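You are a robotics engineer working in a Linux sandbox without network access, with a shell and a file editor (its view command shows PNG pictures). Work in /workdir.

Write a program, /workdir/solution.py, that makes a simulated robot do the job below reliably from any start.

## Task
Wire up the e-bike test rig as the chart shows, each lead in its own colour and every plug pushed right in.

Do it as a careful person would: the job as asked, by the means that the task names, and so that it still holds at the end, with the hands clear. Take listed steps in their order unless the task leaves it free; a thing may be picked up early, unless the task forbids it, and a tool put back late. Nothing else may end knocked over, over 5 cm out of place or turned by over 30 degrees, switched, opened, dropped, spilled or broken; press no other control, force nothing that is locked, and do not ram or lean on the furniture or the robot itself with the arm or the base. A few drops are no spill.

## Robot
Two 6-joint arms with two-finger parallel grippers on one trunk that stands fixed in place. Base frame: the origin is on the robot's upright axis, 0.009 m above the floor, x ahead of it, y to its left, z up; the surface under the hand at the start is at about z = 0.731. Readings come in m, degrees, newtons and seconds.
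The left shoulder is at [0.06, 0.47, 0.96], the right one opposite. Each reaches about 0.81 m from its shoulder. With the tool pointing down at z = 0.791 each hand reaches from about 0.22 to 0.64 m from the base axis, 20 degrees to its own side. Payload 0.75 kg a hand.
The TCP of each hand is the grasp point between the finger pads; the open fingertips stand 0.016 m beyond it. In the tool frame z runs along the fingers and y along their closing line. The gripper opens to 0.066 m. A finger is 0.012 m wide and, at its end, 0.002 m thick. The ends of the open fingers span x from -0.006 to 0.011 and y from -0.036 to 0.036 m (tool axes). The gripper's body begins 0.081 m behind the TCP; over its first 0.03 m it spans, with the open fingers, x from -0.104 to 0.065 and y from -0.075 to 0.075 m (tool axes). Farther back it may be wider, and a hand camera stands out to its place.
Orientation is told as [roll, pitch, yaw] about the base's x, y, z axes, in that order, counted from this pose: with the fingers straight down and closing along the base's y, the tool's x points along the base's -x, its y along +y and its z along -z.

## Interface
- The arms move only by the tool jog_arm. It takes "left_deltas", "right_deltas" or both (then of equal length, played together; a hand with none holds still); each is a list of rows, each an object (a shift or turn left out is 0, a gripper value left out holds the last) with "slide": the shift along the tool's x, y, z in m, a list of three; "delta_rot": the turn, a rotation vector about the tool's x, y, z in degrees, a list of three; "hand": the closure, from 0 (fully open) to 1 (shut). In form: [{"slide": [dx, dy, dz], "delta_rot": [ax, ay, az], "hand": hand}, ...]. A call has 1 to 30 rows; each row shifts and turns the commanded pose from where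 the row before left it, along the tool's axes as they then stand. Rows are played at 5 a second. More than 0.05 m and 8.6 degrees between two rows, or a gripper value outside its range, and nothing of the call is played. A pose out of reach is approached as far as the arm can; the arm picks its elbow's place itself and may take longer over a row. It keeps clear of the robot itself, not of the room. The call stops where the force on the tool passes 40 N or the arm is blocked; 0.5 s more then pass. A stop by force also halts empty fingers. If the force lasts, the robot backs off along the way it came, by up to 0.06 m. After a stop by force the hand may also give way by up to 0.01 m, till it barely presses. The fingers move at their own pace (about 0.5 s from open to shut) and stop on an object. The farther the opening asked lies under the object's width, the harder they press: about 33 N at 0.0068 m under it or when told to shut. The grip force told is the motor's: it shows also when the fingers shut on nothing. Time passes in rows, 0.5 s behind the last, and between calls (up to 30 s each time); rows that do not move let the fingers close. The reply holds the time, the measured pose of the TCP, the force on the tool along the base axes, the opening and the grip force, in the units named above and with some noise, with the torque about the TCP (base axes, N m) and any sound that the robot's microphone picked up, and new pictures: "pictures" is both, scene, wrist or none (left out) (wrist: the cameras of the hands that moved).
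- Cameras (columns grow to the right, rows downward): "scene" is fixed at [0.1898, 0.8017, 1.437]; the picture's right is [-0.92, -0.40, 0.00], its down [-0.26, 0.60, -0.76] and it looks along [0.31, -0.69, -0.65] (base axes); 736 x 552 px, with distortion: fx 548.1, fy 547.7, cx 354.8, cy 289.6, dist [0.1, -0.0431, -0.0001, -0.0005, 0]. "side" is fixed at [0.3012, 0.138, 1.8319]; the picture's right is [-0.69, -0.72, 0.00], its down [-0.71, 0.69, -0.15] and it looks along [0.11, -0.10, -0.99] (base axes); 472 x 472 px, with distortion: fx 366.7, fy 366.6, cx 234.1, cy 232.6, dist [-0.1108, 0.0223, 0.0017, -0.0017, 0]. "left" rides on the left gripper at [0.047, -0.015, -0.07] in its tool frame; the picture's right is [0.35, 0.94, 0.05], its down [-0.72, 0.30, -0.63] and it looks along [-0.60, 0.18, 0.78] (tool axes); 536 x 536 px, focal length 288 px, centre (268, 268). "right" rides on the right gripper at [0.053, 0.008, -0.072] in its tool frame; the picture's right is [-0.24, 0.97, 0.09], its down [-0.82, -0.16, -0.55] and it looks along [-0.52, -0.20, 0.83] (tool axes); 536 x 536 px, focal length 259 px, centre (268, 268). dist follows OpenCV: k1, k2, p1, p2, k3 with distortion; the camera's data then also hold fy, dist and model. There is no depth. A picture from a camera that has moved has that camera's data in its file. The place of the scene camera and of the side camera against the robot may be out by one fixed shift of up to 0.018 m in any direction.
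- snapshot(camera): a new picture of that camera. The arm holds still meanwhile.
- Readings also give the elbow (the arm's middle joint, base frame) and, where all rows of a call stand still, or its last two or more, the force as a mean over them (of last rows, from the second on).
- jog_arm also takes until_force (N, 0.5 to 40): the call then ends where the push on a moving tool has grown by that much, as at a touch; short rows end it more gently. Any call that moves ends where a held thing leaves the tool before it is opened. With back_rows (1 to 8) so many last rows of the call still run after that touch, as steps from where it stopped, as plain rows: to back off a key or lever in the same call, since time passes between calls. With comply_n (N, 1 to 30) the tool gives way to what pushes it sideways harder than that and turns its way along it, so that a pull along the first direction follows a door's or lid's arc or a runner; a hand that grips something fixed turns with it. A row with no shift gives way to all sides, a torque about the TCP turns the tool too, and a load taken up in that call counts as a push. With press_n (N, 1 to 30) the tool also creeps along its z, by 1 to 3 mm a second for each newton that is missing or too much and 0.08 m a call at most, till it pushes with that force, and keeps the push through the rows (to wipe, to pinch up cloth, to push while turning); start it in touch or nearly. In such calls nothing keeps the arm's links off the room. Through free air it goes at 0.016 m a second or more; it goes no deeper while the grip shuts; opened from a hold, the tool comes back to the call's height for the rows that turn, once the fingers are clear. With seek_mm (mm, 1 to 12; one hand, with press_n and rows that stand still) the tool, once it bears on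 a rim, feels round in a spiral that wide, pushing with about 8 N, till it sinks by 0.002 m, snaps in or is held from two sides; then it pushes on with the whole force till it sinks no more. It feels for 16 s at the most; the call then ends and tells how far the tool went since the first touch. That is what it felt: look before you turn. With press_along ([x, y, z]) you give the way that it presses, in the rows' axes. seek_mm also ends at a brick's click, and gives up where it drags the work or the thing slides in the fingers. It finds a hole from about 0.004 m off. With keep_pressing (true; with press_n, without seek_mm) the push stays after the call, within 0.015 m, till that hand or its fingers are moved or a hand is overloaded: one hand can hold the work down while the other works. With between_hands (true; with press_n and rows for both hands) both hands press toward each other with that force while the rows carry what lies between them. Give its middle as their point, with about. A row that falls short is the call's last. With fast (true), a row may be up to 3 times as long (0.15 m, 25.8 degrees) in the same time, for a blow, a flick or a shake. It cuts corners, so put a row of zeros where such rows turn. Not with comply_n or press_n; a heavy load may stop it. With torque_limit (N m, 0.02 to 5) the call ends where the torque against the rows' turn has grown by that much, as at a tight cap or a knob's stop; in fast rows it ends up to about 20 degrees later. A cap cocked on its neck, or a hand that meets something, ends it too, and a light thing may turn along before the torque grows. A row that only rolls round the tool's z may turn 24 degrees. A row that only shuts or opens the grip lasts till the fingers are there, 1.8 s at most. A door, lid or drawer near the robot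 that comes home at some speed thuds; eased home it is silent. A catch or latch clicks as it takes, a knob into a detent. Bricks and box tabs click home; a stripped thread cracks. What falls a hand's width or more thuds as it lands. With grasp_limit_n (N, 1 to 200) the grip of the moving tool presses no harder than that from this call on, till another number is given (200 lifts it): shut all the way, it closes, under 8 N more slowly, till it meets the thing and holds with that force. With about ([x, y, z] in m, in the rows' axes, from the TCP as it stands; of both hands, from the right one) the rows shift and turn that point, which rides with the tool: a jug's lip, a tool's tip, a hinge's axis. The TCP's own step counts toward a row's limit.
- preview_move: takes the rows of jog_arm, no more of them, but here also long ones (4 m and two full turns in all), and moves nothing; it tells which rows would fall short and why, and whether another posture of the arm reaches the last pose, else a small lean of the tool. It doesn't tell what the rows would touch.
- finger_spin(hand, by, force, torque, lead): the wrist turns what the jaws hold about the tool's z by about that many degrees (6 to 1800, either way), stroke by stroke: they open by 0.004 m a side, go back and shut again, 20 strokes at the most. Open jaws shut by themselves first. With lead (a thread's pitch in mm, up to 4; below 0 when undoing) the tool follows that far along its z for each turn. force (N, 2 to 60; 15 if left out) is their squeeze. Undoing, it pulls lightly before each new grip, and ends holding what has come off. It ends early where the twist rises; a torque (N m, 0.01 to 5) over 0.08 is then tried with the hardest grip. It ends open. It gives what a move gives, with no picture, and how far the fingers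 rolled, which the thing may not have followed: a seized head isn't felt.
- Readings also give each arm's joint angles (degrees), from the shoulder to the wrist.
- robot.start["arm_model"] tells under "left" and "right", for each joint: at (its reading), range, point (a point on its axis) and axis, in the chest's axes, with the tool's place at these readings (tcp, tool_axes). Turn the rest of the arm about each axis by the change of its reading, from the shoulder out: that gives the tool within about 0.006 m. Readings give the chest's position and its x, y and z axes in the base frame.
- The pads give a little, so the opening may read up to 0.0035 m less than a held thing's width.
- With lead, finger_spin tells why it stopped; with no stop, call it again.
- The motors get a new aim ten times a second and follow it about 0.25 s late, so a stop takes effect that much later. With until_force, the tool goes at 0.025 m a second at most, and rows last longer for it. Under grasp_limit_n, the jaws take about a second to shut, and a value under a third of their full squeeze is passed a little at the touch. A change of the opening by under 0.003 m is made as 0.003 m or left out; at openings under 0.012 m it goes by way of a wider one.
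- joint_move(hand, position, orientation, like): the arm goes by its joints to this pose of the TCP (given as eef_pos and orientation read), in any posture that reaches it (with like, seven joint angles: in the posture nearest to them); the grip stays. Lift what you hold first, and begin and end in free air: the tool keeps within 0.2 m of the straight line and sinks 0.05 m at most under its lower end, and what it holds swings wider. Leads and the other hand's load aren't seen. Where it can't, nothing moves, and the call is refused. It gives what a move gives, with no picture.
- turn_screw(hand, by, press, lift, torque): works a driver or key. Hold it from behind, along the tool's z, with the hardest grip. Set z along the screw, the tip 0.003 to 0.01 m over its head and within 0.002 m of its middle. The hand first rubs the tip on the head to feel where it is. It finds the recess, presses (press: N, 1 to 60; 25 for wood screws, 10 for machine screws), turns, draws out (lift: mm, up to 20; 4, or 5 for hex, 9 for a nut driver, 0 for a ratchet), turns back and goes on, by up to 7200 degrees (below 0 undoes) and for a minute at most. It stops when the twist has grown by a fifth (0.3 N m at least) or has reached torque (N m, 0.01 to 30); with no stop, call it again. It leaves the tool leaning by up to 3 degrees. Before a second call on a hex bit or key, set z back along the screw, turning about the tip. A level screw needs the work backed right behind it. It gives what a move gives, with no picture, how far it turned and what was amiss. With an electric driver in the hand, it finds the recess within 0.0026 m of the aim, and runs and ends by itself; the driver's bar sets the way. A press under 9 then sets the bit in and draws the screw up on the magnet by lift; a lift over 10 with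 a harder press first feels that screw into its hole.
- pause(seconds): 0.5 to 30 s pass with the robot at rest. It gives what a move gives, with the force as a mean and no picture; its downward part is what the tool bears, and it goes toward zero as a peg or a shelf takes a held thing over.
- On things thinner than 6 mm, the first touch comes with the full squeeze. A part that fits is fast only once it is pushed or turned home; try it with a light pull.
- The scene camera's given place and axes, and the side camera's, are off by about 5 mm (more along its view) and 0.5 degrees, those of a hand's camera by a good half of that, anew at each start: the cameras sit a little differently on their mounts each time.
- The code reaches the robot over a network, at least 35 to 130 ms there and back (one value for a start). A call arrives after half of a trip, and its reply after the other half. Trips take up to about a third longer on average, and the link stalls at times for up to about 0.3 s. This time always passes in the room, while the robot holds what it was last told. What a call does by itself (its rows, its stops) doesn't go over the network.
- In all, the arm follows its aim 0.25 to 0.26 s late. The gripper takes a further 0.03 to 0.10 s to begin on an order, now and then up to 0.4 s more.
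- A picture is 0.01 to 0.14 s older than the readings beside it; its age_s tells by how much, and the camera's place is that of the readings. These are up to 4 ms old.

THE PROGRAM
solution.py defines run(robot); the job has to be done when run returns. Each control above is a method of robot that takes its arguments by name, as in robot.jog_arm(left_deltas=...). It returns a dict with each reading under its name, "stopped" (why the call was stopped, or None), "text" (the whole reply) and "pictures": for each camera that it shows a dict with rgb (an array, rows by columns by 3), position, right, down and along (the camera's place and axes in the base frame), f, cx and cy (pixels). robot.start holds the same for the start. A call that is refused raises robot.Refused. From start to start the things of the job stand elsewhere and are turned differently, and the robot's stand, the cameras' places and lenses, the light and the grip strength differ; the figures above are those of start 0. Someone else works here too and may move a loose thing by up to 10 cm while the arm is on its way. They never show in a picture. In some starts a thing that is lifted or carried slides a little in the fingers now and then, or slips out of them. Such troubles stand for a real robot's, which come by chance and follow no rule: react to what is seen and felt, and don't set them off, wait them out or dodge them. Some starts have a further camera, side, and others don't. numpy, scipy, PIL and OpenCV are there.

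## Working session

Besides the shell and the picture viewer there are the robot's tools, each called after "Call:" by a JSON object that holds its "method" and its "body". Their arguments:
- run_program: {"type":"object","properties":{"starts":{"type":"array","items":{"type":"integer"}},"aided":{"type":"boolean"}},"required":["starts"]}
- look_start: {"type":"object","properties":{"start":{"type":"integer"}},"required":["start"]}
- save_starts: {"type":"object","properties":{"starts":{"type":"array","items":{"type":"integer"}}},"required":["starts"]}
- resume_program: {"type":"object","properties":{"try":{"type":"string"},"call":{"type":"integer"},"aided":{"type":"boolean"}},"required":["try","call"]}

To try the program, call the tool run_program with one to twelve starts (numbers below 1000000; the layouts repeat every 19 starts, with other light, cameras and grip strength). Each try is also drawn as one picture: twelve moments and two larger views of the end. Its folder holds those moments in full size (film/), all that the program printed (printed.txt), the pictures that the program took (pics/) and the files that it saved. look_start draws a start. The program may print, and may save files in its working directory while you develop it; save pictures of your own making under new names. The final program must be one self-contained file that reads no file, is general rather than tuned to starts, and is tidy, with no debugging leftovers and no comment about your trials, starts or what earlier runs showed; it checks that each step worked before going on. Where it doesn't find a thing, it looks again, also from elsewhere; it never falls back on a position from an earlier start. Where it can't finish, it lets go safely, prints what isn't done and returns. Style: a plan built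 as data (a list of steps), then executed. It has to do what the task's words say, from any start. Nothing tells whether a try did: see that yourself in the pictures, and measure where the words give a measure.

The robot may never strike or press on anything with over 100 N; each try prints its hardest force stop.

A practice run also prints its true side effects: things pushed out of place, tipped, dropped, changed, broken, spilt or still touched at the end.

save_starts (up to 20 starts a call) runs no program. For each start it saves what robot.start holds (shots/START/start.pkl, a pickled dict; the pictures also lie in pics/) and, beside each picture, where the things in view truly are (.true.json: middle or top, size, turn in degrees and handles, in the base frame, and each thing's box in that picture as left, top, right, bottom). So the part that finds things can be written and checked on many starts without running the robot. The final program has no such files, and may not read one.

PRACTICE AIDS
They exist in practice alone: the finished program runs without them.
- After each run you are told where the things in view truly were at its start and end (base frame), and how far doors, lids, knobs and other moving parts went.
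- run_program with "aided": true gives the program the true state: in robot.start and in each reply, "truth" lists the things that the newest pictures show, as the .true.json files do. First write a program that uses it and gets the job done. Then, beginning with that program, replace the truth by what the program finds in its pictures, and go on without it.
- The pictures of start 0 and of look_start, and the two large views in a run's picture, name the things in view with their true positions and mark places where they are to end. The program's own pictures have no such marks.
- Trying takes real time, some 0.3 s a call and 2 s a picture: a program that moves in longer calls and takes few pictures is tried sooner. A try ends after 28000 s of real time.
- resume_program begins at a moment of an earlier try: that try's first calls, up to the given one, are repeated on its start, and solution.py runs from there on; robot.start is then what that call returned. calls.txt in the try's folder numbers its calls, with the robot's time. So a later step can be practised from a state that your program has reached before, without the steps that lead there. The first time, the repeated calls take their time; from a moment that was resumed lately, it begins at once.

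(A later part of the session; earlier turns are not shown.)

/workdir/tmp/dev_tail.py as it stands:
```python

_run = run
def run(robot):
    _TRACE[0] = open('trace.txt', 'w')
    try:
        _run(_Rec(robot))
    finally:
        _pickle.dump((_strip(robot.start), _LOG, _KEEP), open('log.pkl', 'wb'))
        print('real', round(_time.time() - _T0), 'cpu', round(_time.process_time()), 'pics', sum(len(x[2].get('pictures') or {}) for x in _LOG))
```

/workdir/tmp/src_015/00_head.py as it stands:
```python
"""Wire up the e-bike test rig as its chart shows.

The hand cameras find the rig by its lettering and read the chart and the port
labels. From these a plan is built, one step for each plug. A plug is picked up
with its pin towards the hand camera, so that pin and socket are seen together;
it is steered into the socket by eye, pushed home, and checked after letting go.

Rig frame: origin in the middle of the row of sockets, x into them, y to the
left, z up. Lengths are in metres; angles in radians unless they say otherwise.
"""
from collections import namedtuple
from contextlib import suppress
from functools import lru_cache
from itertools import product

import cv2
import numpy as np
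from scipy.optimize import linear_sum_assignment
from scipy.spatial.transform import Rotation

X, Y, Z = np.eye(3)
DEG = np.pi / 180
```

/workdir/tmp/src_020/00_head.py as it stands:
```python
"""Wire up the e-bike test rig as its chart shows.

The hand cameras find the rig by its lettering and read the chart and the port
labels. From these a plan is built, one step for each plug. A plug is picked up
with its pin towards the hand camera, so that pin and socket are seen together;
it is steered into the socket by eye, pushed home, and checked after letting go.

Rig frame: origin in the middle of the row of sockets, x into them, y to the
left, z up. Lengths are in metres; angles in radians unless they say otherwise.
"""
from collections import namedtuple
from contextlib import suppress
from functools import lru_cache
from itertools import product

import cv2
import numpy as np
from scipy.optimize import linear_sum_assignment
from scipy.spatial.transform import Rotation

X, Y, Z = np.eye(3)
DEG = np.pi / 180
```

```bash
cd /workdir && wc -l src/* && cat mk.sh && ls runs* 2>/dev/null | head -5; ls
```

```text
   22 src/00_head.py
   96 src/10_geom.py
  138 src/20_print.py
   81 src/30_rig.py
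   53 src/35_chart.py
  253 src/40_plugs.py
  286 src/50_arm.py
  264 src/60_cell.py
  215 src/70_pick.py
  122 src/80_insert.py
  174 src/90_plan.py
 1704 total
#!/bin/bash
# usage: mk.sh extra files...
cd /workdir; cat src/00_head.py tmp/dev_head.py $(ls src/[1-9]*.py) "$@" tmp/dev_tail.py > solution.py; python3 -c "import solution"
002_start0
003_start0
004_start0
005_start0
006_start1
mk.sh
pics
runs
shots
solution.py
src
start0
tmp
```

```bash
cd /workdir && cat src/00_head.py src/10_geom.py src/20_print.py src/30_rig.py src/35_chart.py
```

```text
"""Wire up the e-bike test rig as its chart shows.

The hand cameras find the rig by its lettering and read the chart and the port
labels. From these a plan is built, one step for each plug. A plug is picked up
with its pin towards the hand camera, so that pin and socket are seen together;
it is steered into the socket by eye, pushed home, and checked after letting go.

Rig frame: origin in the middle of the row of sockets, x into them, y to the
left, z up. Lengths are in metres; angles in radians unless they say otherwise.
"""
from collections import namedtuple
from contextlib import suppress
from functools import lru_cache
from itertools import product

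import cv2
import numpy as np
from scipy.optimize import linear_sum_assignment
from scipy.spatial.transform import Rotation

X, Y, Z = np.eye(3)
DEG = np.pi / 180


# ------------------------------------------------------------------ geometry

def unit(v):
    return v / np.linalg.norm(v, axis=-1, keepdims=True)


def turn(rotvec):
    return cv2.Rodrigues(np.asarray(rotvec, float))[0]


def rotvec(matrix):
    return Rotation.from_matrix(matrix).as_rotvec()


def skew(v):
    return np.array([[0, -v[2], v[1]], [v[2], 0, -v[0]], [-v[1], v[0], 0]])


def wrap(angle):
    return (angle + np.pi) % (2 * np.pi) - np.pi


class Pose:
    """A rigid transform. Twists are (shift, turn about the pose's own origin)."""

    def __init__(self, p=(0, 0, 0), R=np.eye(3)):
        self.p, self.R = np.array(p, float), np.array(R, float)

    def __matmul__(self, other):
        return Pose(self.p + self.R @ other.p, self.R @ other.R)

    def __call__(self, points):
        return np.asarray(points) @ self.R.T + self.p

    def inv(self):
        return Pose(-self.R.T @ self.p, self.R.T)

    def shifted(self, shift):
        return Pose(self.p + shift, self.R)

    def plus(self, twist):
        return Pose(self.p + twist[:3], turn(twist[3:]) @ self.R)

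    def minus(self, other):
        return np.r_[self.p - other.p, rotvec(self.R @ other.R.T)]


def frame(position, axes):
    u, _, vt = np.linalg.svd(np.array(axes, float).T)
    return Pose(position, u @ vt)


def camera_pose(picture):
    return frame(picture["position"], [picture[k] for k in ("right", "down", "along")])


class View:
    """A hand camera's picture, with the camera's pose in some frame."""

    def __init__(self, picture, pose):
        self.picture, self.pose, self.f = picture, pose, picture["f"]
        self.rgb = np.asarray(picture["rgb"], np.float32)
        self.grey = cv2.cvtColor(self.rgb, cv2.COLOR_RGB2GRAY)
        self.centre = np.array([picture["cx"], picture["cy"]]) - 0.5

    def local(self, points):
        return (np.asarray(points) - self.pose.p) @ self.pose.R

    def project(self, points):
        q = self.local(points)
        return self.centre + self.f * q[..., :2] / np.maximum(q[..., 2:], 1e-4)

    def rays(self, pixels):
        xy = (np.asarray(pixels) - self.centre) / self.f
        return np.concatenate([xy, np.ones_like(xy[..., :1])], -1) @ self.pose.R.T

    def on_level(self, pixels, z):
        rays = self.rays(pixels)
        return self.pose.p + rays * (z - self.pose.p[2]) / np.minimum(rays[..., 2:], -1e-3)

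    def inside(self, pixels, margin=2):
        size = np.array(self.grey.shape[::-1])
        return np.all((pixels >= margin) & (pixels <= size - 1 - margin), axis=-1)


def sample(image, pixels):
    """Interpolate an image at a two-dimensional array of pixel positions."""
    pixels = np.clip(pixels, -10, 5000).astype(np.float32)
    return cv2.remap(image, pixels, None, cv2.INTER_LINEAR, borderMode=cv2.BORDER_REPLICATE)


def vertex(before, peak, after):
    """Where the parabola through three samples has its top, from the middle one."""
    return np.clip(0.5 * (after - before) / np.maximum(2 * peak - before - after, 1e-9), -1, 1)


# ----------------------------------------------------------- printed lettering

# A bold sans-serif face: advance and strokes (x, y pairs), capitals 100 high.
GLYPHS = {
    " ": (40, []),
    "A": (105, [(15, 6, 49, 93, 56, 93, 90, 6), (28, 33, 77, 33)]),
    "B": (105, [(20, 52, 62, 52, 76, 57, 82, 72, 76, 87, 60, 92, 20, 92, 20, 8, 64, 8, 82, 14,
                 88, 29, 82, 45, 62, 52)]),
    "C": (105, [(88, 74, 77, 88, 56, 93, 35, 88, 21, 72, 16, 50, 21, 28, 35, 12, 56, 7, 77, 12,
                 90, 28)]),
    "D": (105, [(20, 8, 20, 92, 50, 92, 71, 86, 84, 71, 88, 51, 84, 30, 71, 14, 52, 8, 20, 8)]),
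    "E": (97, [(81, 92, 20, 92, 20, 8, 84, 8), (20, 51, 77, 51)]),
    "H": (105, [(20, 6, 20, 94), (85, 6, 85, 94), (20, 52, 85, 52)]),
    "I": (40, [(20, 6, 20, 94)]),
    "K": (105, [(20, 6, 20, 94), (28, 41, 81, 94), (50, 52, 86, 6)]),
    "L": (89, [(20, 94, 20, 8, 77, 8)]),
    "M": (121, [(19, 6, 19, 93, 30, 93, 60, 7, 91, 93, 102, 93, 102, 6)]),
    "N": (105, [(19, 6, 19, 93, 27, 93, 78, 7, 86, 7, 86, 94)]),
    "O": (113, [(56, 93, 35, 88, 21, 72, 16, 50, 21, 28, 35, 12, 56, 7, 78, 12, 92, 28, 97, 50,
                 92, 72, 78, 88, 56, 93)]),
    "P": (97, [(20, 6, 20, 92, 56, 92, 75, 85, 81, 68, 75, 50, 56, 43, 20, 43)]),
    "R": (105, [(20, 6, 20, 92, 60, 92, 79, 86, 85, 70, 79, 53, 60, 46, 20, 46), (63, 44, 87, 6)]),
    "S": (97, [(78, 77, 68, 90, 48, 94, 27, 89, 18, 73, 27, 58, 70, 44, 81, 28, 71, 11, 48, 6,
                25, 11, 15, 24)]),
    "T": (89, [(9, 92, 80, 92), (44, 92, 44, 6)]),
    "V": (97, [(14, 94, 48, 7, 83, 94)]),
    "Y": (97, [(17, 94, 48, 44, 80, 94), (48, 44, 48, 6)]),
    "1": (81, [(16, 79, 40, 93, 44, 93, 44, 8), (16, 7, 70, 7)]),
    "2": (81, [(16, 76, 23, 89, 41, 94, 58, 89, 64, 72, 56, 55, 25, 29, 14, 8, 69, 8)]),
    "3": (81, [(16, 77, 24, 90, 41, 94, 57, 89, 63, 74, 56, 58, 36, 52, 58, 46, 66, 29, 59, 12,
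                41, 6, 22, 11, 14, 24)]),
    "4": (81, [(57, 6, 57, 93, 49, 93, 10, 33, 10, 28, 72, 28)]),
    "5": (81, [(65, 93, 21, 93, 17, 52, 43, 58, 60, 51, 67, 33, 60, 13, 41, 6, 23, 11, 15, 23)]),
    "6": (81, [(63, 82, 56, 91, 43, 94, 26, 87, 17, 69, 15, 48, 18, 26, 27, 11, 42, 6, 59, 13,
                66, 32, 60, 50, 44, 57, 29, 52, 18, 38)]),
}
KERNING = {"AY": -13, "TA": -11, "L ": -3}


@lru_cache(None)
def lettering(text):
    """The text's ink, with a margin, and the pen's column before each letter and at the end."""
    pen = np.cumsum([10] + [GLYPHS[letter][0] + KERNING.get(text[i:i + 2], 0)
                            for i, letter in enumerate(text)])
    ink = np.zeros((136, pen[-1] + 10), np.uint8)
    for letter, x in zip(text, pen):
        for stroke in GLYPHS[letter][1]:
            points = np.reshape(stroke, (-1, 2)) * (1, -1) + (x, 118)
            cv2.polylines(ink, [points.astype(np.int32)], False, 255, 18)
    ink[:17] = ink[120:] = 0
    return ink.astype(np.float32), pen


# A flat pattern in space: its middle, its full extent across and downward, and its looks.
Mark = namedtuple("Mark", "middle across down image")
Match = namedtuple("Match", "point pixel score")


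def text_marks(text, middle, up, width, height, letters, light=False):
    """A line of text of this advance width and capital height, in overlapping runs of letters."""
    ink, pen = lettering(text)
    column = -Y * width / (pen[-1] - pen[0])
    marks = []
    for i in range(max(1, len(text) - letters + 1)):
        first, last = pen[i] - 10, pen[min(i + letters, len(text))] + 10
        if " " not in (text[i], text[i:i + letters][-1]):
            marks.append(Mark(middle + column * (first + last - ink.shape[1]) / 2,
                              column * (last - first), -up * height * ink.shape[0] / 100,
                              ink[:, first:last] * (1 if light else -1)))
    return marks


def disc_mark(middle, diameter):
    radius = np.hypot(*np.mgrid[-19.5:20, -19.5:20])
    return Mark(middle, -2 * diameter * Y, -2 * diameter * Z, np.float32(radius > 10) * 255)


def find_mark(view, mark, reach):
    """The best match of a mark within so many pixels of where the view's pose puts it."""
    spans = np.array([mark.across, mark.down])
    ends = view.project(mark.middle + np.array([spans, -spans]) / 2)
    sides = ends[0] - ends[1]
    length = np.linalg.norm(sides, axis=1)
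    if not view.inside(ends).all() or np.linalg.det(sides) < 5 * length.max():
        return None
    count = np.clip(length * 1.3, 8, np.array(mark.image.shape[::-1]) / 2.5).astype(int)
    density = count / length
    pad = np.ceil(density * reach).astype(int) + 1
    steps = spans / count[:, None]
    i, j = (np.arange(n + 2 * p) - p - (n - 1) / 2 for n, p in zip(count, pad))
    grid = mark.middle + i[None, :, None] * steps[0] + j[:, None, None] * steps[1]
    pattern = cv2.resize(mark.image, tuple(count.tolist()), interpolation=cv2.INTER_AREA)
    pattern = cv2.GaussianBlur(pattern, (0, 0), 0.6 * density[0], sigmaY=0.6 * density[1])
    scores = cv2.matchTemplate(sample(view.grey, view.project(grid)), pattern, cv2.TM_CCOEFF_NORMED)
    _, best, _, (c, r) = cv2.minMaxLoc(scores[1:-1, 1:-1])
    offset = np.array([c + 1 + vertex(*scores[r + 1, c:c + 3]),
                       r + 1 + vertex(*scores[r:r + 3, c + 1])]) - pad
    return Match(mark.middle, view.project(mark.middle + offset @ steps), best)


def pixel_jacobian(view, points):
    """How the points' pixels change with a twist of the camera."""
    q = view.local(points)
    by_local = np.zeros((len(q), 2, 3))
    by_local[:, 0, 0] = by_local[:, 1, 1] = view.f / q[:, 2]
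    by_local[:, :, 2] = -view.f * q[:, :2] / q[:, 2:] ** 2
    by_point = by_local @ view.pose.R.T
    return np.concatenate([-by_point, np.cross(by_point, (points - view.pose.p)[:, None])], 2)


def register(view, marks, prior, spread, reaches):
    """Correct the view's pose by the marks in sight and a prior pose with this covariance.

    Returns how many marks agree and the information that they give on the pose.
    """
    agree, information = 0, None
    stiffness = np.linalg.inv(spread)
    for reach in reaches:
        found = [m for m in (find_mark(view, mark, reach) for mark in marks) if m and m.score > 0.7]
        if len(found) < 3:
            view.pose = prior
            return 0, None
        points, pixels, scores = (np.array(column) for column in zip(*found))
        miss = pixels - view.project(points)
        near = np.linalg.norm(miss[:, None] - miss, axis=2) < max(0.4 * reach, 4)
        weight = near[(near @ (scores - 0.6)).argmax()] * 1.0
        for tolerance in np.geomspace(max(reach / 4, 0.7), 0.7, 6):
            J = pixel_jacobian(view, points).reshape(-1, 6)
            weights = np.repeat(weight, 2) / 0.4 ** 2
            information = J.T * weights @ J
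            pull = J.T * weights @ miss.ravel() - stiffness @ view.pose.minus(prior)
            view.pose = view.pose.plus(np.linalg.solve(information + stiffness, pull))
            miss = pixels - view.project(points)
            weight = 1 / (1 + (miss ** 2).sum(1) / (2 * tolerance) ** 2) ** 2
        agree = int((np.linalg.norm(miss, axis=1) < 1.5).sum())
    return agree, information


# ------------------------------------------------------------------- the rig

TABLE_Z = -0.035
CONTROLLER_Y = (2.5 - np.arange(6)) * 0.03992
BLOCK_Y = (0.3548, 0.2698, 0.1848, -0.1848, -0.2698, -0.3548)
CONTROLLER_TOP, BLOCK_TOP = 0.0344, 0.0284
SOCKET_DIAMETER = 0.0064
RIG_STEPS = ((0, 0.035), (0.06, 0.17), (0.19, 0.33))  # front and top of ports, handlebar and chart
PRINT_SHIFT = 0.00025 * Y
PORT_NAMES = ("BRAKE", "DISPLAY", "HEADLAMP", "HORN", "TAIL LAMP", "THROTTLE")


def aspect(text):
    """A text's advance width over its capital height."""
    pen = lettering(text)[1]
    return (pen[-1] - pen[0]) / 100


def controller_marks():
    marks = text_marks("CONTROLLER  36 V", PRINT_SHIFT + (0.0519, 0, CONTROLLER_TOP), X,
                       0.1703, 0.013, 2)
    for number, y in enumerate(CONTROLLER_Y, 1):
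        top, front = PRINT_SHIFT + (0.0168, y, CONTROLLER_TOP), PRINT_SHIFT + (0, y, 0.0218)
        marks += text_marks(str(number), top, X, 0.0202, 0.025, 1)
        marks += text_marks(str(number), front, Z, 0.015, 0.0185, 1)
    return marks


def socket_marks():
    return [disc_mark(y * Y, SOCKET_DIAMETER) for y in (*CONTROLLER_Y, *BLOCK_Y)]


def label_marks(name, y, letters):
    """A port's name as it would stand on the top and on the front of the block at y."""
    top, front = PRINT_SHIFT + (0.0181, y, BLOCK_TOP), PRINT_SHIFT + (0, y, 0.0189)
    wide = 0.0682
    narrow = min(wide, 0.012 * aspect(name))
    return (text_marks(name, top, X, wide, wide / aspect(name), letters)
            + text_marks(name, front, Z, narrow, narrow / aspect(name), letters))


def controller_front():
    """The controller's numbered sockets as one mark."""
    scale, width, height = 4000, 0.236, 0.042
    middle = 0.0135 * Z
    image = np.zeros((int(height * scale), int(width * scale)), np.float32)
    for mark in controller_marks() + socket_marks()[:6]:
        if mark.middle[0] == 0:
            corner = (middle - mark.middle + (mark.across + mark.down) / 2)[1:]
            left, top = np.round((corner + (width / 2, height / 2)) * scale).astype(int)
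            size = np.round(-(mark.across + mark.down)[1:] * scale).astype(int)
            piece = cv2.resize(mark.image - mark.image.max(), tuple(size.tolist()))
            image[top:top + size[1], left:left + size[0]] += piece
    return Mark(middle, -width * Y, -height * Z, cv2.GaussianBlur(image, (0, 0), 4))


def spot_rig(view):
    """The rig's pose in the base frame, in which the view is given, and how many marks agree."""
    front, camera, guesses = controller_front(), view.pose, []
    plain = view.grey
    paper = cv2.morphologyEx(plain, cv2.MORPH_CLOSE, np.ones((9, 9), np.uint8))
    view.grey = cv2.GaussianBlur((plain + 10) / (paper + 10), (0, 0), 0.8)
    for distance, yaw, roll in product(np.geomspace(0.2, 0.5, 14), (-8, 0, 8), (-3, 0, 3)):
        ahead = camera.p + distance * X - 0.2 * Z
        axes = turn(yaw * DEG * Z) @ turn(roll * DEG * X)
        match = find_mark(view, Mark(ahead, axes @ front.across, axes @ front.down, front.image), (230, 60))
        if match:
            ray = view.rays(match.pixel)
            spot = camera.p + ray * ((ahead - camera.p) @ axes[:, 0]) / (ray @ axes[:, 0])
            guesses.append((match.score, Pose(spot - front.middle, axes)))
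    view.grey, best = plain, (None, 0)
    for _, rig in sorted(guesses, key=lambda guess: -guess[0])[:8]:
        view.pose = rig.inv() @ camera
        agree, _ = register(view, controller_marks() + socket_marks(), view.pose,
                            np.diag([0.04, 0.04, 0.04, 0.07, 0.07, 0.15]) ** 2, (8, 8, 4, 2))
        if agree > best[1]:
            best = camera @ view.pose.inv(), agree
    view.pose = camera
    return best


# ------------------------------------------------------ the chart and labels

CHART_UP = np.array([0.485, 0, 0.874])
CHART_MIDDLE = np.array([0.2576, 0, 0.174])
CHART_ROWS = CHART_MIDDLE + np.outer(2.5 - np.arange(6), 0.0382 * CHART_UP)
NUMBERS = tuple("123456")


class Legend:
    """Gathers evidence on which of some names stands at which of as many places."""

    def __init__(self, names):
        self.names, self.scores = tuple(names), np.zeros((len(names), len(names)))

    def add(self, scores):
        self.scores = np.maximum(self.scores, scores)

    def reading(self):
        """The names by their places, or None unless all but at most one are clear."""
        places, picks = linear_sum_assignment(self.scores, maximize=True)
        return [self.names[k] for k in picks] if np.sum(self.scores[places, picks] < 0.7) <= 1 else None


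def likeness(view, marks, reach):
    """How well the best of the marks matches, within reach metres of its place."""
    matches = [find_mark(view, mark, reach * view.f / np.linalg.norm(mark.middle - view.pose.p))
               for mark in marks]
    return max((match.score for match in matches if match), default=0)


def label_scores(view):
    return [[likeness(view, label_marks(name, y, len(name)), 0.004) for name in PORT_NAMES] for y in BLOCK_Y]


def chart_scores(view):
    """For each row of the chart: how like each number, each colour and each port name it is."""
    def column(texts, y, height):
        widths = [min(0.119, height * aspect(text)) for text in texts]
        return [[likeness(view, text_marks(text, row + y * Y, CHART_UP, width, width / aspect(text),
                                           len(text), light=True), 0.016)
                 for text, width in zip(texts, widths)] for row in CHART_ROWS]

    def bar(row):
        across, up = np.meshgrid(np.linspace(-0.04, 0.11, 30), np.linspace(-0.021, 0.01, 30))
        pixels = view.project(row + across[..., None] * Y + up[..., None] * CHART_UP)
        patch = sample(view.rgb, pixels)
        paper = np.percentile(patch, 80, axis=(0, 1)) + 1
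        names = np.where(view.inside(pixels), colour_names(200 * patch / paper), -1)
        return [np.mean((names == index).sum(axis=0) >= 4) for index in range(len(HUES))]

    return column(NUMBERS, 0.159, 0.024), [bar(row) for row in CHART_ROWS], column(PORT_NAMES, -0.13, 0.02)
```

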